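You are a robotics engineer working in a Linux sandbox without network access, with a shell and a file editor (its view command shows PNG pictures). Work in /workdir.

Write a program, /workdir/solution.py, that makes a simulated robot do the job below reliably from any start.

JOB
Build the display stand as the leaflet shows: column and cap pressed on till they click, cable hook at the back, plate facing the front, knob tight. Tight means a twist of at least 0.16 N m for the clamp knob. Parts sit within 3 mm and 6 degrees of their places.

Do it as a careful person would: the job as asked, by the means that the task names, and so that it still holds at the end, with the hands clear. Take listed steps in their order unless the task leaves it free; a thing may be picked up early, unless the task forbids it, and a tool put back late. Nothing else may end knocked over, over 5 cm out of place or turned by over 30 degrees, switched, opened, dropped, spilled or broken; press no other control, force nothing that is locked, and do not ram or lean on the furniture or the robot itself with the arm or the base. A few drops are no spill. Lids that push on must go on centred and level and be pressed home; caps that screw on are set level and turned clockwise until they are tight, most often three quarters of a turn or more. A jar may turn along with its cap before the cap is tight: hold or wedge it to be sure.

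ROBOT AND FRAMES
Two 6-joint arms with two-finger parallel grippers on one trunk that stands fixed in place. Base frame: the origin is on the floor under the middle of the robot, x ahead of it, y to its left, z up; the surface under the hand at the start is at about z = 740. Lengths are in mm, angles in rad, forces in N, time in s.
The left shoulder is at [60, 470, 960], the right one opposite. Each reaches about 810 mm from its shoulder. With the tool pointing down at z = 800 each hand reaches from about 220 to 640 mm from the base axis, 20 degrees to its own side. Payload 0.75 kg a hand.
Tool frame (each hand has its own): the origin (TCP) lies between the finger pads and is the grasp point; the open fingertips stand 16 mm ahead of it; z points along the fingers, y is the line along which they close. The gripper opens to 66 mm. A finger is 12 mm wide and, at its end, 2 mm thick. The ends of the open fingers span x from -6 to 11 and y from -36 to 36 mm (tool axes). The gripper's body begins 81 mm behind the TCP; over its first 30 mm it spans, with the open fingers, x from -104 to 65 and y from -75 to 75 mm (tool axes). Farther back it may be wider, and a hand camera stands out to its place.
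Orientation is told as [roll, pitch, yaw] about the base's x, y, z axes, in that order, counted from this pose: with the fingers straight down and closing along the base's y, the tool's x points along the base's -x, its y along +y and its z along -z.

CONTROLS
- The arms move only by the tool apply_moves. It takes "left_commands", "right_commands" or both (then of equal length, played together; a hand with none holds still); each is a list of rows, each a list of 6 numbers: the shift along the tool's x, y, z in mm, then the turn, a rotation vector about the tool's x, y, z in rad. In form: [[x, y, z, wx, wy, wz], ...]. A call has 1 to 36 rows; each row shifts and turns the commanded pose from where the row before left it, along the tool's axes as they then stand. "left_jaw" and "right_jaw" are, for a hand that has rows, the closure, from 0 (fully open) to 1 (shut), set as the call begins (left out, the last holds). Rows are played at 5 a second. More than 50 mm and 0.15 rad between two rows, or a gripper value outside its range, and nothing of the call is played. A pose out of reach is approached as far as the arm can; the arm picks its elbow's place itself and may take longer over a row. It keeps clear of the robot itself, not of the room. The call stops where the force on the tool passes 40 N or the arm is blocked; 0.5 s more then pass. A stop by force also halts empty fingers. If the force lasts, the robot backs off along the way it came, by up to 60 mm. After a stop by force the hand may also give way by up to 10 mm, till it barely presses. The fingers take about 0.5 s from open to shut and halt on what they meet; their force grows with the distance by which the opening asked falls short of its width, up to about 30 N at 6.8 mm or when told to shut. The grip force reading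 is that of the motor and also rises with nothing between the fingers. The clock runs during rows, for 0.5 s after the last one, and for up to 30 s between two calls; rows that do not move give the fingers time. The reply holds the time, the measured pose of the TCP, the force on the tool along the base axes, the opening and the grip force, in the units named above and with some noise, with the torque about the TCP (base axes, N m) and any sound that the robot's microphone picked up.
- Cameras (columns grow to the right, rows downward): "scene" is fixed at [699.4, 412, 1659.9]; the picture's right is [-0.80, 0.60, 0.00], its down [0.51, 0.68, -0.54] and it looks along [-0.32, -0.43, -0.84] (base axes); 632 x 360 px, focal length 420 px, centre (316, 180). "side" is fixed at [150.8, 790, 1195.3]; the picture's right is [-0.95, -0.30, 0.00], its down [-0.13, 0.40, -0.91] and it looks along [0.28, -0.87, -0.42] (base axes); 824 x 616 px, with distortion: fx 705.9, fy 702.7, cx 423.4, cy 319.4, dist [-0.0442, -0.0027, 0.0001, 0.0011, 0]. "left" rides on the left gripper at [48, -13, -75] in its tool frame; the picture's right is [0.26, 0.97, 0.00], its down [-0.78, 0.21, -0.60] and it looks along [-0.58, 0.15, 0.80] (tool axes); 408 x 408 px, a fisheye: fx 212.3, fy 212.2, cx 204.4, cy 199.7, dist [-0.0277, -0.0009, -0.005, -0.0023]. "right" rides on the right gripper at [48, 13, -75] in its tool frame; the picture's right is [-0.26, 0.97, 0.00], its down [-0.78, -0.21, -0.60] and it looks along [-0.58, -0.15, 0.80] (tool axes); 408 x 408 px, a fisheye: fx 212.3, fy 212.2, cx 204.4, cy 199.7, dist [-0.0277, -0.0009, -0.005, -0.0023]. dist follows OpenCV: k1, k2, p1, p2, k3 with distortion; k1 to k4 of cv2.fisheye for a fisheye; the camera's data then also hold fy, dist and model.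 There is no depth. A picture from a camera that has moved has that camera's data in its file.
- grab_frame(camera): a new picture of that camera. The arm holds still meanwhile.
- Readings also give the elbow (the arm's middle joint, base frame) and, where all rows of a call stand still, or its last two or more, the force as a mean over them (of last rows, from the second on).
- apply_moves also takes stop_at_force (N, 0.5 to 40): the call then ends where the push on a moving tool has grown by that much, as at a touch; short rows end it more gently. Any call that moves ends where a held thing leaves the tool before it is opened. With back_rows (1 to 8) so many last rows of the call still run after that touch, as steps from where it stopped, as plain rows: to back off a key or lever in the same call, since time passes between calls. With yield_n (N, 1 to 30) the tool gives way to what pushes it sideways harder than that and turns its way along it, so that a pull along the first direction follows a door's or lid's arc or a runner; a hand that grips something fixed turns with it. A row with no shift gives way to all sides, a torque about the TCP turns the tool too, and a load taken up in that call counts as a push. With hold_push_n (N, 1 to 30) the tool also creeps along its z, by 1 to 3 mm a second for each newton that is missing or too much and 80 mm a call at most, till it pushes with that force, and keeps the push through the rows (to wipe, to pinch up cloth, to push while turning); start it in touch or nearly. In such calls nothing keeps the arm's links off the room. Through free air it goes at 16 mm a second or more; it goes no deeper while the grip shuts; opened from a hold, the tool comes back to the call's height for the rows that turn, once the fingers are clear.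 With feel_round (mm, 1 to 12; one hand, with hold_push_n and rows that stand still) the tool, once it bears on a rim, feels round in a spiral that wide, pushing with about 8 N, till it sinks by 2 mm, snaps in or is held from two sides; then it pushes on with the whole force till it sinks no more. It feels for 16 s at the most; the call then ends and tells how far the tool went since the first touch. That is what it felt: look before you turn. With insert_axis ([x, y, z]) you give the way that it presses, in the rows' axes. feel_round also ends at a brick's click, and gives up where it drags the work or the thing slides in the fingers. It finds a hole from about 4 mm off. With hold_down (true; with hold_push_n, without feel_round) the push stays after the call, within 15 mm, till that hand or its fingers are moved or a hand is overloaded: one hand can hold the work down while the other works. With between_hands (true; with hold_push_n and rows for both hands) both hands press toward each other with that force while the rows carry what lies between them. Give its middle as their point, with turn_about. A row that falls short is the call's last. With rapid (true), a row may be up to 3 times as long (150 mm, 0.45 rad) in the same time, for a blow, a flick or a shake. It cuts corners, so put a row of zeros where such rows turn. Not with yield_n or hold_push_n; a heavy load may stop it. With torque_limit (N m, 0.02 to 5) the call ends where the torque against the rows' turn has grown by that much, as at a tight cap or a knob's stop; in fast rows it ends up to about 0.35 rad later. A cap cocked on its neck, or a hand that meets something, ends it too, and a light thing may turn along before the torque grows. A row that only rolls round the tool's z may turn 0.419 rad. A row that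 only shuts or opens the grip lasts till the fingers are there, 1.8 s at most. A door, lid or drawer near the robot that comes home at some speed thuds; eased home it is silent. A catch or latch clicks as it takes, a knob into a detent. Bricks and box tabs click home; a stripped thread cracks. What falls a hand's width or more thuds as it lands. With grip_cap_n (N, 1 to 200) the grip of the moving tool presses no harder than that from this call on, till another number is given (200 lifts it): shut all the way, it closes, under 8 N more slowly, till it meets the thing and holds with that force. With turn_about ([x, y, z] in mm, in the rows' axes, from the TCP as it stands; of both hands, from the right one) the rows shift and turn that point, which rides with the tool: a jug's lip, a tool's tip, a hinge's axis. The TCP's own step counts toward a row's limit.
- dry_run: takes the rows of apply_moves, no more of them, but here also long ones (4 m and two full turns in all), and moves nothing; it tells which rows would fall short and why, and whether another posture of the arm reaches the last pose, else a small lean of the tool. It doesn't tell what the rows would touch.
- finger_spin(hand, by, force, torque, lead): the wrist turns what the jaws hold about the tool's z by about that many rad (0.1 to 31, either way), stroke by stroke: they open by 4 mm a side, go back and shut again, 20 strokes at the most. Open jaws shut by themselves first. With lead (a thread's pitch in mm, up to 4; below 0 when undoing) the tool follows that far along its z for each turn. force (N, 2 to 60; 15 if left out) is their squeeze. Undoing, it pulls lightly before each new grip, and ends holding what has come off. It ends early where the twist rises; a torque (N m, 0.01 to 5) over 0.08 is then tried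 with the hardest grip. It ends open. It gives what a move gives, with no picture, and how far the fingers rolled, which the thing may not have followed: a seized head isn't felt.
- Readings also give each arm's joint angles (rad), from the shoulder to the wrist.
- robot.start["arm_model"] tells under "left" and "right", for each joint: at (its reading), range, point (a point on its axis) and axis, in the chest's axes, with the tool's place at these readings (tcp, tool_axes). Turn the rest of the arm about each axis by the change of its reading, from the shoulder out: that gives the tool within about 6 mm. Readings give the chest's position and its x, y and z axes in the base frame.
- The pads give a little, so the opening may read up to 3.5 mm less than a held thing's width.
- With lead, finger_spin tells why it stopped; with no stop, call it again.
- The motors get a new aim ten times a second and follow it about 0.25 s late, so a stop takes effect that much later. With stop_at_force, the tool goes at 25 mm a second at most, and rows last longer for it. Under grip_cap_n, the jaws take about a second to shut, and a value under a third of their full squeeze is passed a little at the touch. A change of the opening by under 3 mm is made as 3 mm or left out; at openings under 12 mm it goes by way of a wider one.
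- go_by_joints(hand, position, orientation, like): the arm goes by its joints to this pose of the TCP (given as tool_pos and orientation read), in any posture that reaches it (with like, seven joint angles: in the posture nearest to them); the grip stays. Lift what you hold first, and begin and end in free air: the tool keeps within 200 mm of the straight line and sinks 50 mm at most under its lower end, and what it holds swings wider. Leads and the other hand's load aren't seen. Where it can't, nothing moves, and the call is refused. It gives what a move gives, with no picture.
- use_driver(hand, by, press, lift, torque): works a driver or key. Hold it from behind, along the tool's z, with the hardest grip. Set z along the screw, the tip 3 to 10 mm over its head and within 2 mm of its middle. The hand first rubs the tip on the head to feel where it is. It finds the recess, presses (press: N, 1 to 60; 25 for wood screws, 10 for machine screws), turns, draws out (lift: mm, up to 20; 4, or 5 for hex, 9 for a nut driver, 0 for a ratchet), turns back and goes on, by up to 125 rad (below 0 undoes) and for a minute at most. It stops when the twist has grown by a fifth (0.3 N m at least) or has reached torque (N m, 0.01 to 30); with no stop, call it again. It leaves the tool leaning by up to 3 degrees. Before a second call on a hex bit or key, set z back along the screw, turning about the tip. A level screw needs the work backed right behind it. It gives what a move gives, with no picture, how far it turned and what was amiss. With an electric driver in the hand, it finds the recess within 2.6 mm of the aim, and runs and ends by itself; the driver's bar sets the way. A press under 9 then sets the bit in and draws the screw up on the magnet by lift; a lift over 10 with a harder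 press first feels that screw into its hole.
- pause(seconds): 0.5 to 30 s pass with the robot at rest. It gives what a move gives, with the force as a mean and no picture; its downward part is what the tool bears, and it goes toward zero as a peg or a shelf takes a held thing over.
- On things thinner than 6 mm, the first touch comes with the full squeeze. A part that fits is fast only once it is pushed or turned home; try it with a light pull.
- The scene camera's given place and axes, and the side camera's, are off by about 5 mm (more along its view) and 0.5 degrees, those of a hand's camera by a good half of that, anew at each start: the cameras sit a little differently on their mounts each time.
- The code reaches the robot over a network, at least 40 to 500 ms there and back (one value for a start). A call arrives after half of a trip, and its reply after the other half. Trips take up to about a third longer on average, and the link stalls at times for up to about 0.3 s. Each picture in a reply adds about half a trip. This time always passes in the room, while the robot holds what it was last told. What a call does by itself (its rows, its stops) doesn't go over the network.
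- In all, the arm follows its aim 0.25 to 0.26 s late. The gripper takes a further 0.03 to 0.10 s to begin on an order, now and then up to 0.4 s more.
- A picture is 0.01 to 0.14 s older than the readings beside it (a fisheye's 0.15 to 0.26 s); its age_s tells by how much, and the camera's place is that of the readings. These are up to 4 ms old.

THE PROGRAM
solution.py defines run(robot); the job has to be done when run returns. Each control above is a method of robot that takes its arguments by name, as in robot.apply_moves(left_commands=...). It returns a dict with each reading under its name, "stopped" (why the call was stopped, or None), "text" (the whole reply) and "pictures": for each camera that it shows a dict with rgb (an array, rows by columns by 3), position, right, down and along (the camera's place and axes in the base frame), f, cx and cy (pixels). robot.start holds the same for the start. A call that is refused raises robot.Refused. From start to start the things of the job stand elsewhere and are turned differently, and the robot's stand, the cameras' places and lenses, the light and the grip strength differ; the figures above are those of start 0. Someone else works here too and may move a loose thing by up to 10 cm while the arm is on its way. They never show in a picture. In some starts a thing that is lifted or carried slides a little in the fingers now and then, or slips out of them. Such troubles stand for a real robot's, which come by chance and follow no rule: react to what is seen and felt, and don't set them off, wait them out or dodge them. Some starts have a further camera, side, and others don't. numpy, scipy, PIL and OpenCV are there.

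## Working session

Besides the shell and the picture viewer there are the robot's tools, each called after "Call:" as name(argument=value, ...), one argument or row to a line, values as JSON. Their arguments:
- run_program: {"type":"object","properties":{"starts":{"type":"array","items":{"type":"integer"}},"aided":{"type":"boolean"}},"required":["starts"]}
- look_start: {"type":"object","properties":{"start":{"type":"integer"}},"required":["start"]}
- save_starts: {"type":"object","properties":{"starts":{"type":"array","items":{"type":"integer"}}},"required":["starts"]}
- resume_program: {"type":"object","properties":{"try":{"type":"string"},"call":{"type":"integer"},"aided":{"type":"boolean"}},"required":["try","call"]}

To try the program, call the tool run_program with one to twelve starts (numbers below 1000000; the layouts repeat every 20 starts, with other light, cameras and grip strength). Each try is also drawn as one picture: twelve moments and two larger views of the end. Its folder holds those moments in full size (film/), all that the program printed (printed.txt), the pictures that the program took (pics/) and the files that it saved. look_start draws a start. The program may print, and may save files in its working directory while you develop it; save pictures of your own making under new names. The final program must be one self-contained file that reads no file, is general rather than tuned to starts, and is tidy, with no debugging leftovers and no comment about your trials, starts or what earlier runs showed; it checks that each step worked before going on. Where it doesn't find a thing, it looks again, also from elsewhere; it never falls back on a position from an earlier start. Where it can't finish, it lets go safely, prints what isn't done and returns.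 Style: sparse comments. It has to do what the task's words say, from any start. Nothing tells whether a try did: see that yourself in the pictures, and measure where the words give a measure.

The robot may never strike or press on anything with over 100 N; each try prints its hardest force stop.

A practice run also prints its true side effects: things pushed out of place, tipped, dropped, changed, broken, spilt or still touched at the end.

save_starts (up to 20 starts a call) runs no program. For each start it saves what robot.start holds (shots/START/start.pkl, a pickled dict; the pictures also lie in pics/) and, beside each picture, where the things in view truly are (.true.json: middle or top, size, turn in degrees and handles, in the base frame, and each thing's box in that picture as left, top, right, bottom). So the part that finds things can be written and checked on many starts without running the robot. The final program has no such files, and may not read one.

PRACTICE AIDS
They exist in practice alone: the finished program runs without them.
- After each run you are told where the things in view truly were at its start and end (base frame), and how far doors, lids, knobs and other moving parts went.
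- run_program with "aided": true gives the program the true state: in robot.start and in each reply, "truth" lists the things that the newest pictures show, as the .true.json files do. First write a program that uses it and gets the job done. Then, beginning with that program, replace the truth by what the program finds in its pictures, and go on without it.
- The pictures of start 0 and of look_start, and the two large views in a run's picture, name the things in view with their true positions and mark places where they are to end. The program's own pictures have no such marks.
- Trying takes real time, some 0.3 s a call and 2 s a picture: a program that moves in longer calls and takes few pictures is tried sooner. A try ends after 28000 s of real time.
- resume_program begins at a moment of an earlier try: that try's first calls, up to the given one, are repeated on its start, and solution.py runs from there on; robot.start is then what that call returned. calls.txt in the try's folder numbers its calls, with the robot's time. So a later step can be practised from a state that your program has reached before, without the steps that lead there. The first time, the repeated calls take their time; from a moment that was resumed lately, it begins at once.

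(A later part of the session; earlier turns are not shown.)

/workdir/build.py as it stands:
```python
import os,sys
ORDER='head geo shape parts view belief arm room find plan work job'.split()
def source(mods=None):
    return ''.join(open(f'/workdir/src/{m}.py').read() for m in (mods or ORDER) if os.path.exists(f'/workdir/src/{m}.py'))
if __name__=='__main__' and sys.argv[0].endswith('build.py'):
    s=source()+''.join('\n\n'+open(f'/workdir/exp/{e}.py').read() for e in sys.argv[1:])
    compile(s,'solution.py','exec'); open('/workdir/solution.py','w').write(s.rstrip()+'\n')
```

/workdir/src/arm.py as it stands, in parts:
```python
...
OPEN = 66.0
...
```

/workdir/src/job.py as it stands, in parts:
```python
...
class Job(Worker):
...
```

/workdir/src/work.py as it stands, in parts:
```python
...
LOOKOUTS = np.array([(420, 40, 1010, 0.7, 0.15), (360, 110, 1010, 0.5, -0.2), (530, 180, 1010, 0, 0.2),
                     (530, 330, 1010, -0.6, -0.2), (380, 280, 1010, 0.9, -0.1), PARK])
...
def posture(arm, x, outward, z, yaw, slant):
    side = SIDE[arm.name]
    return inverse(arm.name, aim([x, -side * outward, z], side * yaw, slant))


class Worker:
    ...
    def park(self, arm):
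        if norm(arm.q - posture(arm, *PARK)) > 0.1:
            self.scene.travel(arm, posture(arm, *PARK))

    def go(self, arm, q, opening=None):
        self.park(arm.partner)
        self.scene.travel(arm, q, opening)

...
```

```bash
cd /workdir; cat src/arm.py src/room.py
```

```text
# One arm: its calibration and its moves

DRIFT = spread_of(0.5, 0.003)
FRICTION_LAG = np.array([0.005, 0.013, 0.007, 0.003, 0.002, 0.003])
SCATTER = np.array([0.002, 0.003, 0.003, 0.008, 0.006, 0.008])
STIFFNESS = np.array([70.0, 160.0, 200.0, 55.0, 75.0, 28.0])
OPEN = 66.0
OUT_OF_REACH = "out of reach"
# The middle of the pads, and the end of the shut fingers
PAD, TIP = np.array([3.0, 0.0, 10.0]), np.array([3.3, 0.0, 15.7])


def camera_pose(picture):
    axes = np.c_[picture["right"], picture["down"], picture["along"]]
    return pose(picture["position"], Rotation.from_matrix(axes).as_matrix())


class Arm:
    def __init__(self, robot, belief, name, sounds):
        self.robot, self.belief, self.name, self.sounds = robot, belief, name, sounds
        self.root = pose(shoulder(name) - 127 * UP)
        self.offsets = Offsets(belief, np.zeros(6), np.full(6, 0.027))
        self.base = Node(belief, self.root, spread_of(2.5, 0.006))
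        self.flange = Node(belief, pose([-1, 0.3, 0]), spread_of(1.5, 0.008))
        self.drift = Node(belief, pose(), DRIFT)
        self.reading = None
        self.note(robot.start)
        self.command = self.reading
        self.given_mount = inv(self.reading) @ camera_pose(robot.start["pictures"][name])
        self.mount = Node(belief, self.given_mount, spread_of([2.3, 2.3, 4.5], 0.006))
        self.bias, self.lag = np.zeros(6), FRICTION_LAG.copy()
        self.doubt = np.array([np.diag([0.006, 0.25 * lag]) ** 2 for lag in FRICTION_LAG])
        self.partner = self.held = self.held_width = None
        self.calibrated = self.adrift = False
        self.calibrate(robot.start["pictures"][name])

    def note(self, reply):
        value = {key[len(self.name) + 1:]: v for key, v in reply.items() if key.startswith(self.name + "_")}
        self.set_reading(pose(value["tool_pos"], Rotation.from_euler("xyz", value["orientation"]).as_matrix() @ DOWN))
        self.angles = np.delete(np.array(value["joint angles"], float), 2)
        self.width, self.force, self.twist = value["width"], norm(value["force"]), value["moment"][2]

    def set_reading(self, T):
        if self.reading is not None:
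            d = difference(self.reading, T)
            self.drift.fade(pose(), DRIFT, np.exp(-(norm(d[:3]) + 150 * norm(d[3:])) / 250))
        self.reading = T

    def call(self, control, **options):
        reply = getattr(self.robot, control)(**options)
        for arm in (self, self.partner):
            arm.note(reply)
        return self.listen(reply)

    def listen(self, reply):
        self.sounds += [line for line in reply["text"].splitlines() if line.startswith("heard")]
        return reply

    # The true pose of the tool

    def place(self):
        q = self.angles + self.offsets.T
        T = forward(self.name, q)
        J = np.zeros((6, STATES))
        J[:, self.offsets.slot] = difference(T, forward(self.name, q + 1e-5 * np.eye(6))).T / 1e-5
        rest = inv(self.root) @ self.reading @ inv(forward(self.name, self.angles))
        return self.base.guess() @ rest @ Guess(T, J) @ self.flange.guess() @ self.drift.guess()

    def where(self):
        return self.links(self.q)[1]

    @property
    def q(self):
        return inverse(self.name, self.reading, self.angles)

    def links(self, q):
        fore, tool = self.base.T @ inv(self.root) @ np.array(links(self.name, q + self.offsets.T))
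        return fore, tool @ self.flange.T @ self.drift.T

    def solve(self, G, near=None):
        """The joint readings at which the tool is truly at the poses G."""
        T = self.root @ inv(self.base.T) @ G @ inv(self.flange.T @ self.drift.T)
        return inverse(self.name, T, near) - self.offsets.T

    def calibrate(self, picture):
        """Finds where the camera sits on the hand, if a picture shows the fingers well enough."""
        sight = Sight(View(picture, self.mount, pose(), self.width), finger_edges(self.width), lambda: Guess(pose()))
        before = self.belief.save()
        best = 0.8, before
        for shift in sorted(itertools.product(range(-2, 3), range(-2, 3), range(-3, 4)), key=norm):
            sight.hint = inv(self.mount.T @ pose(np.multiply(shift, [3, 3, 4.5])))
            self.belief.update([sight], HINTED + (1, 1))
            best = max(best, (sight.score, self.belief.save()), key=lambda b: b[0])
            self.belief.restore(before)
            if best[0] > 0.85 and norm(shift) > 1:
                break
        self.belief.restore(best[1])
        self.calibrated = best[1] is not before

    def picture(self):
        picture = self.listen(self.robot.grab_frame(camera=self.name))["pictures"][self.name]
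        self.set_reading(camera_pose(picture) @ inv(self.given_mount))
        if not self.calibrated and not self.held:
            self.calibrate(picture)
        node = Node(self.belief, self.place() @ self.mount.guess(), spread_of(0.05, 0.0004))
        return View(picture, node, self.mount.T, self.width)

    # Moves

    def play(self, poses, opening=None, check=True, **options):
        """Commands these poses, one a row. Returns why the robot stopped, or None."""
        poses = np.concatenate([line(a, b, 48, 0.41 if norm(difference(a, b)[:5]) < 1e-7 else 0.145)
                                for a, b in zip([self.command, *poses], poses)])
        if opening is not None:
            options[self.name + "_jaw"] = float(np.clip(1 - opening / OPEN, 0, 1))
        for part in np.array_split(poses, (len(poses) + 35) // 36):
            rows = difference(np.concatenate([[self.command], part[:-1]]), part).round(7)
            reply = self.call("apply_moves", **{self.name + "_commands": rows.tolist()}, **options)
            stopped = reply["stopped"] or (OUT_OF_REACH if OUT_OF_REACH in reply["text"] else None)
            self.command = self.reading if stopped else part[-1]
            self.adrift |= bool(stopped) or self.force > 30
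            if check and self.lost_hold():
                raise Trouble(f"the {self.held.kind} slipped out of the fingers")
            if stopped:
                return stopped
        return None

    def lost_hold(self):
        return self.held is not None and self.width < self.held_width - 8

    def follow(self, path, opening=None, learn=True):
        """Runs through joint readings, leading each moving joint by its friction, then lets the joints rest."""
        side = np.clip(np.diff(np.vstack([self.q, path]), axis=0) / 0.0006, -1, 1)
        lead = path + self.bias + side * self.lag
        self.doubt[:, 0, 0] += min(0.001 + 0.015 * norm((path[-1] - self.q)[:5]), 0.007) ** 2
        self.doubt[:, 1, 1] += (0.03 * FRICTION_LAG) ** 2
        stopped = self.play(forward(self.name, np.vstack([lead, lead[-1], path[-1] + self.bias])), opening)
        if stopped and stopped != OUT_OF_REACH:
            raise Trouble(f"the {self.name} hand met something")
        self.adrift |= np.abs(path[-1] - self.q).max() > 0.04
        if learn and not stopped and self.force < 10 and np.abs(path[-1] - self.q).max() < 0.04:
            self.learn(np.clip(path[-1] - self.q, -0.02, 0.02), side[-1])
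        return stopped

    def renew_command(self):
        """Gives the commanded pose outright: rows only add to it, and the robot resets it under overload."""
        T = forward(self.name, self.q + self.bias)
        angles = Rotation.from_matrix(T[:3, :3] @ DOWN).as_euler("xyz")
        with contextlib.suppress(self.robot.Refused):
            self.call("go_by_joints", hand=self.name, position=T[:3, 3].tolist(), orientation=angles.tolist(),
                      like=np.insert(self.angles, 2, 0).tolist())
            self.command, self.adrift = T, False

    def learn(self, short, side):
        """Adapts each joint's sag and friction to how far it fell short, coming from the given side."""
        H = np.c_[np.ones(6), side]
        spread = dot(self.doubt, H[:, None])
        gain = spread * ((np.abs(side) == 1) / (dot(H, spread) + SCATTER ** 2))[:, None]
        self.bias = np.clip(self.bias + gain[:, 0] * short, -0.04, 0.04)
        self.lag = np.clip(self.lag + gain[:, 1] * short, 0.5 * FRICTION_LAG, 1.8 * FRICTION_LAG)
        self.doubt -= gain[:, :, None] * spread[:, None]

    def straight(self, G, step=8.0, learn=True):
        return self.follow(self.chain(line(self.where(), G, step)), learn=learn)

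    def chain(self, poses, near=None):
        path = [self.q if near is None else near]
        for G in poses:
            path.append(self.solve(G, path[-1]))
        return np.array(path[1:])

    def settle(self, G, tolerance, point=PAD, tries=3):
        """Corrects the tool's pose till a point of it is within the tolerance; height counts for less."""
        for attempt in range(tries + 1):
            T = self.where()
            error = norm((apply(G, point) - apply(T, point)) * [1, 1, 0.5])
            turn = norm(difference(T, G)[3:])
            if (error < tolerance and turn < 0.02) or attempt == tries:
                return error
            goal = pose(apply(G, point), T[:3, :3]) @ pose(-point) if turn < 0.012 else G
            self.follow(self.solve(goal, self.q)[None])

    def deflection(self, q, force, point=np.zeros(3)):
        """How far the soft joints must be commanded past q for a point of the tool to exert a force."""
        spots = apply(forward(self.name, q + 1e-5 * np.r_[np.zeros((1, 6)), np.eye(6)]), point)
        return (spots[1:] - spots[0]) @ force / 1e-5 / 1000 / STIFFNESS

    def exert(self, G, forces, point=np.zeros(3), **options):
        """Aims at the pose G while pushing with each of the forces in turn, one a row."""
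        q = self.solve(G, self.q)
        return self.play(forward(self.name, np.array([q + self.bias + self.deflection(q, f, point) for f in forces])),
                         **options)

    def relax(self):
        self.play(line(self.command, forward(self.name, self.q + self.bias), 10))

    def roll(self, angle, step, **options):
        turns = np.linspace(0, angle, int(abs(angle) / step) + 2)[1:]
        return self.play(self.command @ pose(R=rz(turns)), **options)

    def grip(self, opening):
        self.play([self.command] * 3, opening)

    def feel_for_hole(self):
        down = (-UP @ self.where()[:3, :3]).tolist()
        rows = {self.name + "_commands": [[0] * 6] * 2}
        self.call("apply_moves", **rows, hold_push_n=4, feel_round=3.5, insert_axis=down)
        self.command = self.reading


# Keeping clear of things

FAR = 30.0
FLOOR = block(-500, 1500, -1500, 1500, 0, TABLE)
PLATFORM = block(-200, 185, -600, 600, 700, 836)
FOREARM = block(0, FORE + 25, -32, 32, -32, 32)
JAWS = block(-25, 30, -60, 60, -80, 16)


class Cloud:
    """Points on a body, each with a margin, in small groups."""

    def __init__(self, points, margins, cell=30.0, size=16):
        group = np.unique(np.floor(points / cell), axis=0, return_inverse=True)[1].ravel()
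        members = [np.flatnonzero(group == g) for g in range(group.max() + 1)]
        index = np.array([np.resize(m[i:i + size], size) for m in members for i in range(0, len(m), size)])
        self.points, self.margins = points[index], np.broadcast_to(margins, len(points))[index]
        self.centres = self.points.mean(1)
        self.radii = (norm(self.points - self.centres[:, None]) + self.margins).max(1)

    def gap(self, poses, obstacles, limit=FAR):
        """For each pose of the body, its distance from the obstacles, up to the limit."""
        best = np.full(len(poses), float(limit))
        for shape, T in obstacles:
            local = inv(T) @ poses
            outside = np.clip(np.abs(apply(local, self.centres) - shape.centre) - shape.half, 0, None)
            i, j = np.nonzero(norm(outside) < self.radii + limit)
            for k in np.array_split(np.arange(len(i)), len(i) // 1000 + 1) if len(i) else ():
                gaps = shape.distance(apply(local[i[k]], self.points[j[k]])) - self.margins[j[k]]
                np.minimum.at(best, i[k], gaps.min(1))
        return best


def finger_cloud():
    fine, coarse = FINGER.skin(4), FINGER.skin(9)
    return np.r_[fine[fine[:, 2] > -10], coarse[coarse[:, 2] <= -10]]


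FINGER_POINTS, GRIPPER_POINTS = finger_cloud(), GRIPPER.skin(12)
FOREARM_CLOUD = Cloud(np.outer(np.arange(0, FORE + 1, 20), [1, 0, 0]), 36.0)
SKINS = {kind: shape.skin(6) for kind, shape in SHAPES.items() if kind != "board"}


def hand_cloud(width, held=None):
    """The hand with its fingers this far apart, and the part that it holds."""
    finger = FINGER_POINTS + [0, width / 2, 0]
    points = np.r_[finger, finger * [1, -1, 1], GRIPPER_POINTS]
    margins = np.clip(-points[:, 2] / 16, 0, 6)
    if held:
        skin = apply(held.T, SKINS[held.kind])
        points, margins = np.r_[points, skin], np.r_[margins, np.zeros(len(skin))]
    return Cloud(points, margins)


empty_hand = functools.cache(hand_cloud)


def bodies(arm):
    fore, tool = arm.links(arm.q)
    return [(GRIPPER, tool), (JAWS, tool), (FOREARM, fore)]


class Room:
    def __init__(self):
        self.things, self.fixtures = [], []
        self.random = np.random.default_rng(0)

    def obstacles(self, skip=()):
        things = [(t.shape, t.where()) for t in self.things if t not in skip and t.root().parent is None]
        return [(FLOOR, pose()), (PLATFORM, pose())] + self.fixtures + things

    def gap(self, arm, q, cloud, obstacles, limit=FAR):
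        fore, tool = arm.links(q)
        return np.minimum(cloud.gap(tool, obstacles, limit), FOREARM_CLOUD.gap(fore, obstacles, limit))

    def route(self, arm, goal, cloud, margin=20.0):
        """Joint readings, a row apart, that lead to the goal through free air."""
        obstacles = self.obstacles() + bodies(arm.partner)
        ends = np.array([arm.q, goal])
        tools = arm.links(ends)[1]
        room_at_ends = self.gap(arm, ends, cloud, obstacles)
        known = {}

        def free(i, j):
            if (i, j) not in known:
                path = joint_line(arm.name, stops[i], stops[j], 14, 0.1)
                away = [norm(difference(T, arm.links(path)[1]) * spread_of(1, 100)) for T in tools]
                need = np.minimum(margin, np.min(room_at_ends[:, None] - 1 + margin / 100 * np.array(away), 0))
                known[i, j] = (self.gap(arm, path, cloud, obstacles) >= need).all()
            return known[i, j]

        stops = list(ends)
        for extra in (0, 10, 30, 60):
            while len(stops) < 2 + extra:
                share = self.random.choice([0, 1, self.random.random()])
                T = forward(arm.name, ends[0] + share * (ends[1] - ends[0]))
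                T[:3, 3] += self.random.normal(size=3) * extra + UP * self.random.uniform(20, 200)
                T[:2, 3] += unit((shoulder(arm.name) - T[:3, 3])[:2]) * self.random.uniform(0, 120)
                q = inverse(arm.name, T, ends[0] + share * (ends[1] - ends[0]))
                if np.isfinite(strain(q)):
                    stops.append(q)
            length = norm((np.array(stops)[:, None] - stops) * [1, 1, 1, 0.5, 0.5, 0.3]) + 0.05
            ways = [(0, 1)] + [(0, i, 1) for i in range(2, len(stops))]
            ways += [(0, i, j, 1) for i, j in itertools.permutations(range(2, len(stops)), 2)]
            for way in sorted(ways, key=lambda w: length[w[:-1], w[1:]].sum()):
                legs = sorted(zip(way, way[1:]), key=lambda leg: min(leg))
                if all(known.get(leg, True) for leg in legs) and all(free(*leg) for leg in legs):
                    return np.concatenate([joint_line(arm.name, stops[i], stops[j]) for i, j in zip(way, way[1:])])
        if margin > 10:
            return self.route(arm, goal, cloud, margin / 2)
        raise Trouble(f"no free way for the {arm.name} arm")

    def travel(self, arm, goal, opening=None):
        if not np.isfinite(strain(goal, True)):
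            raise Trouble(f"the {arm.name} arm cannot reach that far")
        if arm.adrift:
            arm.renew_command()
        path = self.route(arm, goal, hand_cloud(max(opening or 0, arm.width), arm.held))
        eased = np.vstack([(arm.q + path[0]) / 2, path[:-1], (3 * path[-1] + np.vstack([arm.q, path])[-2]) / 4, goal])
        stopped = arm.follow(eased, opening)
        if stopped or np.abs(arm.q - goal).max() > 0.15:
            raise Trouble(f"the {arm.name} arm did not arrive ({stopped or 'other posture'})")

    def withdraw(self, arm):
        """Draws the hand straight out into free air."""
        T, cloud, obstacles = arm.where(), hand_cloud(arm.width, arm.held), self.obstacles()
        back, home = -T[:3, 2], unit((shoulder(arm.name) - T[:3, 3]) * [1, 1, 0])
        best = -np.inf, T
        for length, way in itertools.product((60, 90, 120), (back, UP, back + unit(back * [1, 1, 0]), back + home)):
            G = pose(length * unit(way)) @ T
            path = arm.chain(line(T, G, 5))
            gap = self.gap(arm, np.vstack([arm.q, path]), cloud, obstacles)
            merit = min(gap[-1], 15) + 5 * min(gap.min() - min(gap[0], 4), 0) - length / 30 - min(strain(path[-1]), 20)
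            best = max(best, (merit, G), key=lambda b: b[0])
        arm.straight(best[1], learn=False)


def joint_line(hand, a, b, step=26.0, turn=0.12):
    T = forward(hand, a + np.linspace(0, 1, 9)[:, None] * (b - a))
    d = difference(T[:-1], T[1:])
    count = int(8 * max(norm(d[:, :3]).max() / step, norm(d[:, 3:]).max() / turn, np.abs(b - a).max() / 8 / 0.15)) + 1
    return a + np.linspace(0, 1, count + 1)[1:, None] * (b - a)
```

```bash
cd /workdir; cat > exp/e21.py <<'EOF'
import pickle
def run(robot):
    log=[]; job=Job(robot)
    class Rec:
        def __init__(s): s.start=robot.start; s.Refused=robot.Refused; s.last=None
        def __getattr__(s,k):
            def g(**o):
                r=getattr(robot,k)(**o)
                if k=='grab_frame': log.append((o['camera'],s.last,r))
                else: s.last={a:b for a,b in r.items() if a!='pictures'}
                return r
            return g
    rec=Rec()
    for a in job.arms: a.robot=rec
    job.park(job.arms[0])
    for arm,lookout in itertools.product(job.arms,LOOKOUTS):
        job.go(arm,posture(arm,*lookout),OPEN); rec.grab_frame(camera=arm.name)
    pickle.dump((robot.start,log),open('survey2.pkl','wb'))
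EOF
python3 build.py e21
```

```text
(no output)
```

Call:
run_program(
  starts=[79,99,94,93,90,87,80,81,82,83,85,88],
  aided=true,
)

```text
start 79: the program ran to its end; ended at 47 s after 26 calls; force stops 0; side effects: none; picture: runs/031_start79/film.png
truly, at the start (base frame, mm): display stand foot middle [535.0, -99.0, 776.0], turned -88.0 degrees; column boot middle [646.0, 57.0, 758.0], turned -171.0 degrees; cable clip middle [512.0, 49.0, 755.0], turned 81.0 degrees; height spacer middle [538.0, 290.0, 757.0], turned -99.0 degrees; height spacer middle [397.0, 206.0, 765.0], turned 105.0 degrees; stand arm middle [435.0, -320.0, 787.0], turned 177.0 degrees; swivel washer middle [635.0, -380.0, 758.0], turned -88.0 degrees; mounting plate middle [609.0, -286.0, 799.0], turned -88.0 degrees; stand column middle [619.0, 175.0, 848.0], turned -88.0 degrees; clamp knob middle [555.0, -383.0, 756.0], turned -88.0 degrees; column cap middle [428.0, 67.0, 757.0], turned -88.0 degrees; cream parts board middle [535.0, -99.0, 774.0], turned -88.0 degrees
truly, at the end (base frame, mm): display stand foot middle [535.0, -99.0, 776.0], turned -88.0 degrees; column boot middle [646.0, 57.0, 758.0], turned -171.0 degrees; cable clip middle [512.0, 49.0, 755.0], turned 81.0 degrees; height spacer middle [538.0, 290.0, 757.0], turned -99.0 degrees; height spacer middle [397.0, 206.0, 765.0], turned 105.0 degrees; stand arm middle [435.0, -320.0, 787.0], turned 177.0 degrees; swivel washer middle [635.0, -380.0, 758.0], turned -88.0 degrees; mounting plate middle [609.0, -286.0, 799.0], turned -88.0 degrees; stand column middle [619.0, 175.0, 848.0], turned -88.0 degrees; clamp knob middle [555.0, -383.0, 756.0], turned -88.0 degrees; column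 cap middle [428.0, 67.0, 757.0], turned -88.0 degrees; cream parts board middle [535.0, -99.0, 774.0], turned -88.0 degrees

start 99: the program ran to its end; ended at 47 s after 26 calls; force stops 0; side effects: none; picture: runs/031_start99/film.png
truly, at the start (base frame, mm): display stand foot middle [535.0, -99.0, 776.0], turned -88.0 degrees; column boot middle [646.0, 57.0, 758.0], turned -171.0 degrees; cable clip middle [512.0, 49.0, 755.0], turned 81.0 degrees; height spacer middle [538.0, 290.0, 757.0], turned -99.0 degrees; height spacer middle [397.0, 206.0, 765.0], turned 105.0 degrees; stand arm middle [435.0, -320.0, 787.0], turned 177.0 degrees; swivel washer middle [635.0, -380.0, 758.0], turned -88.0 degrees; mounting plate middle [609.0, -286.0, 799.0], turned -88.0 degrees; stand column middle [619.0, 175.0, 848.0], turned -88.0 degrees; clamp knob middle [555.0, -383.0, 756.0], turned -88.0 degrees; column cap middle [428.0, 67.0, 757.0], turned -88.0 degrees; cream parts board middle [535.0, -99.0, 774.0], turned -88.0 degrees
truly, at the end (base frame, mm): display stand foot middle [535.0, -99.0, 776.0], turned -88.0 degrees; column boot middle [646.0, 57.0, 758.0], turned -171.0 degrees; cable clip middle [512.0, 49.0, 755.0], turned 81.0 degrees; height spacer middle [538.0, 290.0, 757.0], turned -99.0 degrees; height spacer middle [397.0, 206.0, 765.0], turned 105.0 degrees; stand arm middle [435.0, -320.0, 787.0], turned 177.0 degrees; swivel washer middle [635.0, -380.0, 758.0], turned -88.0 degrees; mounting plate middle [609.0, -286.0, 799.0], turned -88.0 degrees; stand column middle [619.0, 175.0, 848.0], turned -88.0 degrees; clamp knob middle [555.0, -383.0, 756.0], turned -88.0 degrees; column cap middle [428.0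, 67.0, 757.0], turned -88.0 degrees; cream parts board middle [535.0, -99.0, 774.0], turned -88.0 degrees

start 94: the program ran to its end; ended at 60 s after 26 calls; force stops 0; side effects: none; picture: runs/031_start94/film.png
truly, at the start (base frame, mm): display stand foot middle [545.0, -40.0, 776.0], turned -90.0 degrees; column boot middle [630.0, 162.0, 758.0], turned 74.0 degrees; cable clip middle [395.0, 20.0, 755.0], turned 123.0 degrees; height spacer middle [547.0, 239.0, 765.0], turned 77.0 degrees; height spacer middle [449.0, 356.0, 757.0], turned 137.0 degrees; stand arm middle [459.0, -249.0, 787.0], turned -56.0 degrees; swivel washer middle [635.0, -325.0, 758.0], turned -90.0 degrees; mounting plate middle [612.0, -230.0, 799.0], turned -90.0 degrees; stand column middle [677.0, 296.0, 764.0], turned 72.0 degrees; clamp knob middle [555.0, -325.0, 756.0], turned -90.0 degrees; column cap middle [448.0, 160.0, 757.0], turned 167.0 degrees; cream parts board middle [545.0, -40.0, 774.0], turned -90.0 degrees
truly, at the end (base frame, mm): display stand foot middle [545.0, -40.0, 776.0], turned -90.0 degrees; column boot middle [630.0, 162.0, 758.0], turned 74.0 degrees; cable clip middle [395.0, 20.0, 755.0], turned 123.0 degrees; height spacer middle [547.0, 239.0, 765.0], turned 77.0 degrees; height spacer middle [449.0, 356.0, 757.0], turned 137.0 degrees; stand arm middle [459.0, -249.0, 787.0], turned -56.0 degrees; swivel washer middle [635.0, -325.0, 758.0], turned -90.0 degrees; mounting plate middle [612.0, -230.0, 799.0], turned -90.0 degrees; stand column middle [677.0, 296.0, 764.0], turned 72.0 degrees; clamp knob middle [555.0, -325.0, 756.0], turned -90.0 degrees; column cap middle [448.0, 160.0, 757.0], turned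 167.0 degrees

start 93: the program ran to its end; ended at 49 s after 26 calls; force stops 0; side effects: none; picture: runs/031_start93/film.png
truly, at the start (base frame, mm): display stand foot middle [492.0, -61.0, 776.0], turned 86.0 degrees; column boot middle [640.0, 86.0, 758.0], turned 143.0 degrees; cable clip middle [533.0, 154.0, 755.0], turned -91.0 degrees; height spacer middle [519.0, 283.0, 764.0], turned 110.0 degrees; height spacer middle [446.0, 242.0, 765.0], turned -35.0 degrees; stand arm middle [441.0, -288.0, 787.0], turned 142.0 degrees; swivel washer middle [627.0, -327.0, 758.0], turned -88.0 degrees; mounting plate middle [602.0, -232.0, 799.0], turned -88.0 degrees; stand column middle [616.0, 228.0, 848.0], turned -88.0 degrees; clamp knob middle [547.0, -329.0, 756.0], turned -88.0 degrees; column cap middle [408.0, 123.0, 757.0], turned -170.0 degrees; cream parts board middle [529.0, -44.0, 774.0], turned -88.0 degrees
truly, at the end (base frame, mm): display stand foot middle [492.0, -61.0, 776.0], turned 86.0 degrees; column boot middle [640.0, 86.0, 758.0], turned 143.0 degrees; cable clip middle [533.0, 154.0, 755.0], turned -91.0 degrees; height spacer middle [519.0, 283.0, 764.0], turned 110.0 degrees; height spacer middle [446.0, 242.0, 765.0], turned -35.0 degrees; stand arm middle [441.0, -288.0, 787.0], turned 142.0 degrees; swivel washer middle [627.0, -327.0, 758.0], turned -88.0 degrees; mounting plate middle [602.0, -232.0, 799.0], turned -88.0 degrees; stand column middle [616.0, 228.0, 848.0], turned -88.0 degrees; clamp knob middle [547.0, -329.0, 756.0], turned -88.0 degrees; column cap middle [408.0, 123.0, 757.0], turned -170.0 degrees

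start 90: the program ran to its end; ended at 47 s after 26 calls; force stops 0; side effects: none; picture: runs/031_start90/film.png
truly, at the start (base frame, mm): display stand foot middle [495.0, -90.0, 776.0], turned -90.0 degrees; column boot middle [517.0, 183.0, 758.0], turned 82.0 degrees; cable clip middle [489.0, 80.0, 755.0], turned -90.0 degrees; height spacer middle [438.0, 165.0, 765.0], turned 161.0 degrees; height spacer middle [394.0, 307.0, 757.0], turned -18.0 degrees; stand arm middle [436.0, -452.0, 779.0], turned 90.0 degrees; swivel washer middle [585.0, -375.0, 758.0], turned -90.0 degrees; mounting plate middle [562.0, -280.0, 799.0], turned -90.0 degrees; stand column middle [590.0, 180.0, 848.0], turned -90.0 degrees; clamp knob middle [505.0, -375.0, 756.0], turned -90.0 degrees; column cap middle [375.0, 87.0, 757.0], turned -80.0 degrees; cream parts board middle [495.0, -90.0, 774.0], turned -90.0 degrees; display stand leaflet middle [766.0, -96.0, 873.0], turned -91.0 degrees
truly, at the end (base frame, mm): display stand foot middle [495.0, -90.0, 776.0], turned -90.0 degrees; column boot middle [517.0, 183.0, 758.0], turned 82.0 degrees; cable clip middle [489.0, 80.0, 755.0], turned -90.0 degrees; height spacer middle [438.0, 165.0, 765.0], turned 161.0 degrees; height spacer middle [394.0, 307.0, 757.0], turned -18.0 degrees; stand arm middle [436.0, -452.0, 779.0], turned 90.0 degrees; swivel washer middle [585.0, -375.0, 758.0], turned -90.0 degrees; mounting plate middle [562.0, -280.0, 799.0], turned -90.0 degrees; stand column middle [590.0, 180.0, 848.0], turned -90.0 degrees; clamp knob middle [505.0, -375.0, 756.0], turned -90.0 degrees; column cap middle [375.0, 87.0, 757.0], turned -80.0 degrees; cream parts board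 middle [495.0, -90.0, 774.0], turned -90.0 degrees

start 87: the program ran to its end; ended at 49 s after 26 calls; force stops 0; side effects: none; picture: runs/031_start87/film.png
truly, at the start (base frame, mm): display stand foot middle [495.0, -140.0, 776.0], turned -90.0 degrees; column boot middle [585.0, 30.0, 758.0], turned -90.0 degrees; cable clip middle [476.0, 51.0, 755.0], turned -166.0 degrees; height spacer middle [331.0, 172.0, 763.0], turned 121.0 degrees; height spacer middle [473.0, 207.0, 761.0], turned 9.0 degrees; stand arm middle [378.0, -379.0, 787.0], turned 103.0 degrees; swivel washer middle [585.0, -425.0, 758.0], turned -90.0 degrees; mounting plate middle [562.0, -330.0, 799.0], turned -90.0 degrees; stand column middle [590.0, 130.0, 848.0], turned -90.0 degrees; clamp knob middle [517.0, -413.0, 756.0], turned -179.0 degrees; column cap middle [402.0, 14.0, 757.0], turned 25.0 degrees; cream parts board middle [495.0, -140.0, 774.0], turned -90.0 degrees
truly, at the end (base frame, mm): display stand foot middle [495.0, -140.0, 776.0], turned -90.0 degrees; column boot middle [585.0, 30.0, 758.0], turned -90.0 degrees; cable clip middle [476.0, 51.0, 755.0], turned -166.0 degrees; height spacer middle [331.0, 172.0, 763.0], turned 121.0 degrees; height spacer middle [473.0, 207.0, 761.0], turned 9.0 degrees; stand arm middle [378.0, -379.0, 787.0], turned 103.0 degrees; swivel washer middle [585.0, -425.0, 758.0], turned -90.0 degrees; mounting plate middle [562.0, -330.0, 799.0], turned -90.0 degrees; stand column middle [590.0, 130.0, 848.0], turned -90.0 degrees; clamp knob middle [517.0, -413.0, 756.0], turned -179.0 degrees; column cap middle [402.0, 14.0, 757.0], turned 25.0 degrees; cream parts board middle [495.0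, -140.0, 774.0], turned -90.0 degrees

start 80: the program ran to its end; ended at 49 s after 26 calls; force stops 0; side effects: none; picture: runs/031_start80/film.png
truly, at the start (base frame, mm): display stand foot middle [402.0, -68.0, 776.0], turned -7.0 degrees; column boot middle [535.0, 130.0, 758.0], turned -90.0 degrees; cable clip middle [433.0, 117.0, 755.0], turned -69.0 degrees; height spacer middle [416.0, 352.0, 757.0], turned 164.0 degrees; height spacer middle [306.0, 333.0, 757.0], turned -41.0 degrees; stand arm middle [398.0, -435.0, 779.0], turned -146.0 degrees; swivel washer middle [535.0, -325.0, 758.0], turned -90.0 degrees; mounting plate middle [512.0, -230.0, 799.0], turned -90.0 degrees; stand column middle [540.0, 230.0, 848.0], turned -90.0 degrees; clamp knob middle [437.0, -308.0, 756.0], turned 61.0 degrees; column cap middle [356.0, 153.0, 757.0], turned 5.0 degrees; cream parts board middle [445.0, -40.0, 774.0], turned -90.0 degrees; display stand leaflet middle [715.0, -40.0, 873.0], turned -90.0 degrees
truly, at the end (base frame, mm): display stand foot middle [402.0, -68.0, 776.0], turned -7.0 degrees; column boot middle [535.0, 130.0, 758.0], turned -90.0 degrees; cable clip middle [433.0, 117.0, 755.0], turned -69.0 degrees; height spacer middle [416.0, 352.0, 757.0], turned 164.0 degrees; height spacer middle [306.0, 333.0, 757.0], turned -41.0 degrees; stand arm middle [398.0, -435.0, 779.0], turned -146.0 degrees; swivel washer middle [535.0, -325.0, 758.0], turned -90.0 degrees; mounting plate middle [512.0, -230.0, 799.0], turned -90.0 degrees; stand column middle [540.0, 230.0, 848.0], turned -90.0 degrees; clamp knob middle [437.0, -308.0, 756.0], turned 61.0 degrees; column cap middle [356.0, 153.0,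 757.0], turned 5.0 degrees; cream parts board middle [445.0, -40.0, 774.0], turned -90.0 degrees

start 81: the program ran to its end; ended at 57 s after 26 calls; force stops 0; side effects: none; picture: runs/031_start81/film.png
truly, at the start (base frame, mm): display stand foot middle [402.0, -36.0, 776.0], turned 159.0 degrees; column boot middle [573.0, 154.0, 758.0], turned 176.0 degrees; cable clip middle [419.0, 148.0, 755.0], turned -154.0 degrees; height spacer middle [398.0, 343.0, 757.0], turned -59.0 degrees; height spacer middle [283.0, 275.0, 763.0], turned -68.0 degrees; stand arm middle [337.0, -371.0, 786.0], turned 28.0 degrees; swivel washer middle [535.0, -325.0, 758.0], turned -90.0 degrees; mounting plate middle [512.0, -230.0, 799.0], turned -90.0 degrees; stand column middle [540.0, 230.0, 848.0], turned -90.0 degrees; clamp knob middle [444.0, -345.0, 756.0], turned -176.0 degrees; column cap middle [345.0, 130.0, 757.0], turned -90.0 degrees; cream parts board middle [445.0, -40.0, 774.0], turned -90.0 degrees; display stand leaflet middle [715.0, -40.0, 873.0], turned -90.0 degrees
truly, at the end (base frame, mm): display stand foot middle [402.0, -36.0, 776.0], turned 159.0 degrees; column boot middle [573.0, 154.0, 758.0], turned 176.0 degrees; cable clip middle [419.0, 148.0, 755.0], turned -154.0 degrees; height spacer middle [398.0, 343.0, 757.0], turned -59.0 degrees; height spacer middle [283.0, 275.0, 763.0], turned -68.0 degrees; stand arm middle [337.0, -371.0, 786.0], turned 28.0 degrees; swivel washer middle [535.0, -325.0, 758.0], turned -90.0 degrees; mounting plate middle [512.0, -230.0, 799.0], turned -90.0 degrees; stand column middle [540.0, 230.0, 848.0], turned -90.0 degrees; clamp knob middle [444.0, -345.0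, 756.0], turned -176.0 degrees; column cap middle [345.0, 130.0, 757.0], turned -90.0 degrees; cream parts board middle [445.0, -40.0, 774.0], turned -90.0 degrees

start 82: the program ran to its end; ended at 48 s after 26 calls; force stops 0; side effects: none; picture: runs/031_start82/film.png
truly, at the start (base frame, mm): display stand foot middle [445.0, -140.0, 776.0], turned -90.0 degrees; column boot middle [535.0, 30.0, 758.0], turned -90.0 degrees; cable clip middle [283.0, -87.0, 752.0], turned 151.0 degrees; height spacer middle [391.0, 251.0, 757.0], turned -73.0 degrees; height spacer middle [293.0, 194.0, 762.0], turned 73.0 degrees; stand arm middle [383.0, -372.0, 787.0], turned 167.0 degrees; swivel washer middle [535.0, -425.0, 758.0], turned -90.0 degrees; mounting plate middle [512.0, -330.0, 799.0], turned -90.0 degrees; stand column middle [551.0, 108.0, 766.0], turned -6.0 degrees; clamp knob middle [455.0, -425.0, 756.0], turned -90.0 degrees; column cap middle [388.0, 56.0, 757.0], turned 100.0 degrees; cream parts board middle [445.0, -140.0, 774.0], turned -90.0 degrees; orange cloth middle [654.0, 327.0, 766.0], its own corners [[540.0, 369.0, 741.0], [680.0, 343.0, 741.0], [796.0, 249.0, 741.0], [598.0, 368.0, 800.0]], 19% lying open
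truly, at the end (base frame, mm): display stand foot middle [445.0, -140.0, 776.0], turned -90.0 degrees; column boot middle [535.0, 30.0, 758.0], turned -90.0 degrees; cable clip middle [283.0, -87.0, 752.0], turned 151.0 degrees; height spacer middle [391.0, 251.0, 757.0], turned -73.0 degrees; height spacer middle [293.0, 194.0, 762.0], turned 73.0 degrees; stand arm middle [383.0, -372.0, 787.0], turned 167.0 degrees; swivel washer middle [535.0, -425.0, 758.0], turned -90.0 degrees; mounting plate middle [512.0, -330.0, 799.0], turned -90.0 degrees; stand column middle [551.0, 108.0, 766.0], turned -6.0 degrees; clamp knob middle [455.0, -425.0, 756.0], turned -90.0 degrees; column cap middle [388.0, 56.0, 757.0], turned 100.0 degrees; cream parts board middle [445.0, -140.0, 774.0], turned -90.0 degrees; orange cloth middle [654.0, 327.0, 766.0], its own corners [[540.0, 369.0, 741.0], [680.0, 343.0, 741.0], [796.0, 249.0, 741.0], [598.0, 368.0, 800.0]], 19% lying open

start 83: the program ran to its end; ended at 46 s after 27 calls; force stops 0; side effects: none; picture: runs/031_start83/film.png
truly, at the start (base frame, mm): display stand foot middle [413.0, -63.0, 776.0], turned -171.0 degrees; column boot middle [540.0, 102.0, 758.0], turned 171.0 degrees; cable clip middle [437.0, 148.0, 755.0], turned -81.0 degrees; height spacer middle [289.0, 279.0, 763.0], turned -97.0 degrees; height spacer middle [431.0, 270.0, 765.0], turned 49.0 degrees; stand arm middle [378.0, -419.0, 779.0], turned 86.0 degrees; swivel washer middle [535.0, -325.0, 758.0], turned -90.0 degrees; mounting plate middle [512.0, -230.0, 799.0], turned -90.0 degrees; stand column middle [526.0, 247.0, 766.0], turned 155.0 degrees; clamp knob middle [447.0, -293.0, 756.0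], turned 14.0 degrees; column cap middle [332.0, 137.0, 757.0], turned -19.0 degrees; cream parts board middle [445.0, -40.0, 774.0], turned -90.0 degrees
truly, at the end (base frame, mm): display stand foot middle [413.0, -63.0, 776.0], turned -171.0 degrees; column boot middle [540.0, 102.0, 758.0], turned 171.0 degrees; cable clip middle [437.0, 148.0, 755.0], turned -81.0 degrees; height spacer middle [289.0, 279.0, 763.0], turned -97.0 degrees; height spacer middle [431.0, 270.0, 765.0], turned 49.0 degrees; stand arm middle [378.0, -419.0, 779.0], turned 86.0 degrees; swivel washer middle [535.0, -325.0, 758.0], turned -90.0 degrees; mounting plate middle [512.0, -230.0, 799.0], turned -90.0 degrees; stand column middle [526.0, 247.0, 766.0], turned 155.0 degrees; clamp knob middle [447.0, -293.0, 756.0], turned 14.0 degrees; column cap middle [332.0, 137.0, 757.0], turned -19.0 degrees; cream parts board middle [445.0, -40.0, 774.0], turned -90.0 degrees

start 85: the program ran to its end; ended at 47 s after 26 calls; force stops 0; side effects: none; picture: runs/031_start85/film.png
truly, at the start (base frame, mm): display stand foot middle [477.0, -9.0, 776.0], turned 116.0 degrees; column boot middle [300.0, -64.0, 758.0], turned 93.0 degrees; cable clip middle [296.0, 25.0, 756.0], turned -25.0 degrees; height spacer middle [432.0, 289.0, 765.0], turned -109.0 degrees; height spacer middle [342.0, 289.0, 765.0], turned -34.0 degrees; stand arm middle [351.0, -361.0, 786.0], turned -124.0 degrees; swivel washer middle [528.0, -314.0, 758.0], turned -91.0 degrees; mounting plate middle [507.0, -219.0, 799.0], turned -91.0 degrees; stand column middle [555.0, 210.0, 766.0], turned 4.0 degrees; clamp knob middle [448.0, -313.0, 756.0], turned -91.0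 degrees; column cap middle [355.0, 167.0, 757.0], turned -133.0 degrees; cream parts board middle [443.0, -28.0, 774.0], turned -91.0 degrees; display stand leaflet middle [715.0, -40.0, 873.0], turned -90.0 degrees
truly, at the end (base frame, mm): display stand foot middle [477.0, -9.0, 776.0], turned 116.0 degrees; column boot middle [300.0, -64.0, 758.0], turned 93.0 degrees; cable clip middle [296.0, 25.0, 756.0], turned -25.0 degrees; height spacer middle [432.0, 289.0, 765.0], turned -109.0 degrees; height spacer middle [342.0, 289.0, 765.0], turned -34.0 degrees; stand arm middle [351.0, -361.0, 786.0], turned -124.0 degrees; swivel washer middle [528.0, -314.0, 758.0], turned -91.0 degrees; mounting plate middle [507.0, -219.0, 799.0], turned -91.0 degrees; stand column middle [555.0, 210.0, 766.0], turned 4.0 degrees; clamp knob middle [448.0, -313.0, 756.0], turned -91.0 degrees; column cap middle [355.0, 167.0, 757.0], turned -133.0 degrees; cream parts board middle [443.0, -28.0, 774.0], turned -91.0 degrees

start 88: the program ran to its end; ended at 47 s after 26 calls; force stops 0; side effects: none; picture: runs/031_start88/film.png
truly, at the start (base frame, mm): display stand foot middle [445.0, -40.0, 776.0], turned -90.0 degrees; column boot middle [535.0, 130.0, 758.0], turned -90.0 degrees; cable clip middle [439.0, 130.0, 755.0], turned -90.0 degrees; height spacer middle [422.0, 332.0, 757.0], turned 176.0 degrees; height spacer middle [327.0, 368.0, 757.0], turned 24.0 degrees; stand arm middle [277.0, -249.0, 785.0], turned 174.0 degrees; swivel washer middle [535.0, -325.0, 758.0], turned -90.0 degrees; mounting plate middle [512.0, -230.0, 799.0], turned -90.0 degrees; stand column middle [543.0, 195.0, 766.0], turned -4.0 degrees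; clamp knob middle [455.0, -325.0, 756.0], turned -90.0 degrees; column cap middle [330.0, 165.0, 757.0], turned 48.0 degrees; cream parts board middle [445.0, -40.0, 774.0], turned -90.0 degrees; display stand leaflet middle [720.0, -66.0, 873.0], turned -90.0 degrees; orange cloth middle [654.0, 427.0, 766.0], its own corners [[540.0, 469.0, 741.0], [680.0, 443.0, 741.0], [796.0, 349.0, 741.0], [598.0, 468.0, 800.0]], 19% lying open
truly, at the end (base frame, mm): display stand foot middle [445.0, -40.0, 776.0], turned -90.0 degrees; column boot middle [535.0, 130.0, 758.0], turned -90.0 degrees; cable clip middle [439.0, 130.0, 755.0], turned -90.0 degrees; height spacer middle [422.0, 332.0, 757.0], turned 176.0 degrees; height spacer middle [327.0, 368.0, 757.0], turned 24.0 degrees; stand arm middle [277.0, -249.0, 785.0], turned 174.0 degrees; swivel washer middle [535.0, -325.0, 758.0], turned -90.0 degrees; mounting plate middle [512.0, -230.0, 799.0], turned -90.0 degrees; stand column middle [543.0, 195.0, 766.0], turned -4.0 degrees; clamp knob middle [455.0, -325.0, 756.0], turned -90.0 degrees; column cap middle [330.0, 165.0, 757.0], turned 48.0 degrees; cream parts board middle [445.0, -40.0, 774.0], turned -90.0 degrees
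```

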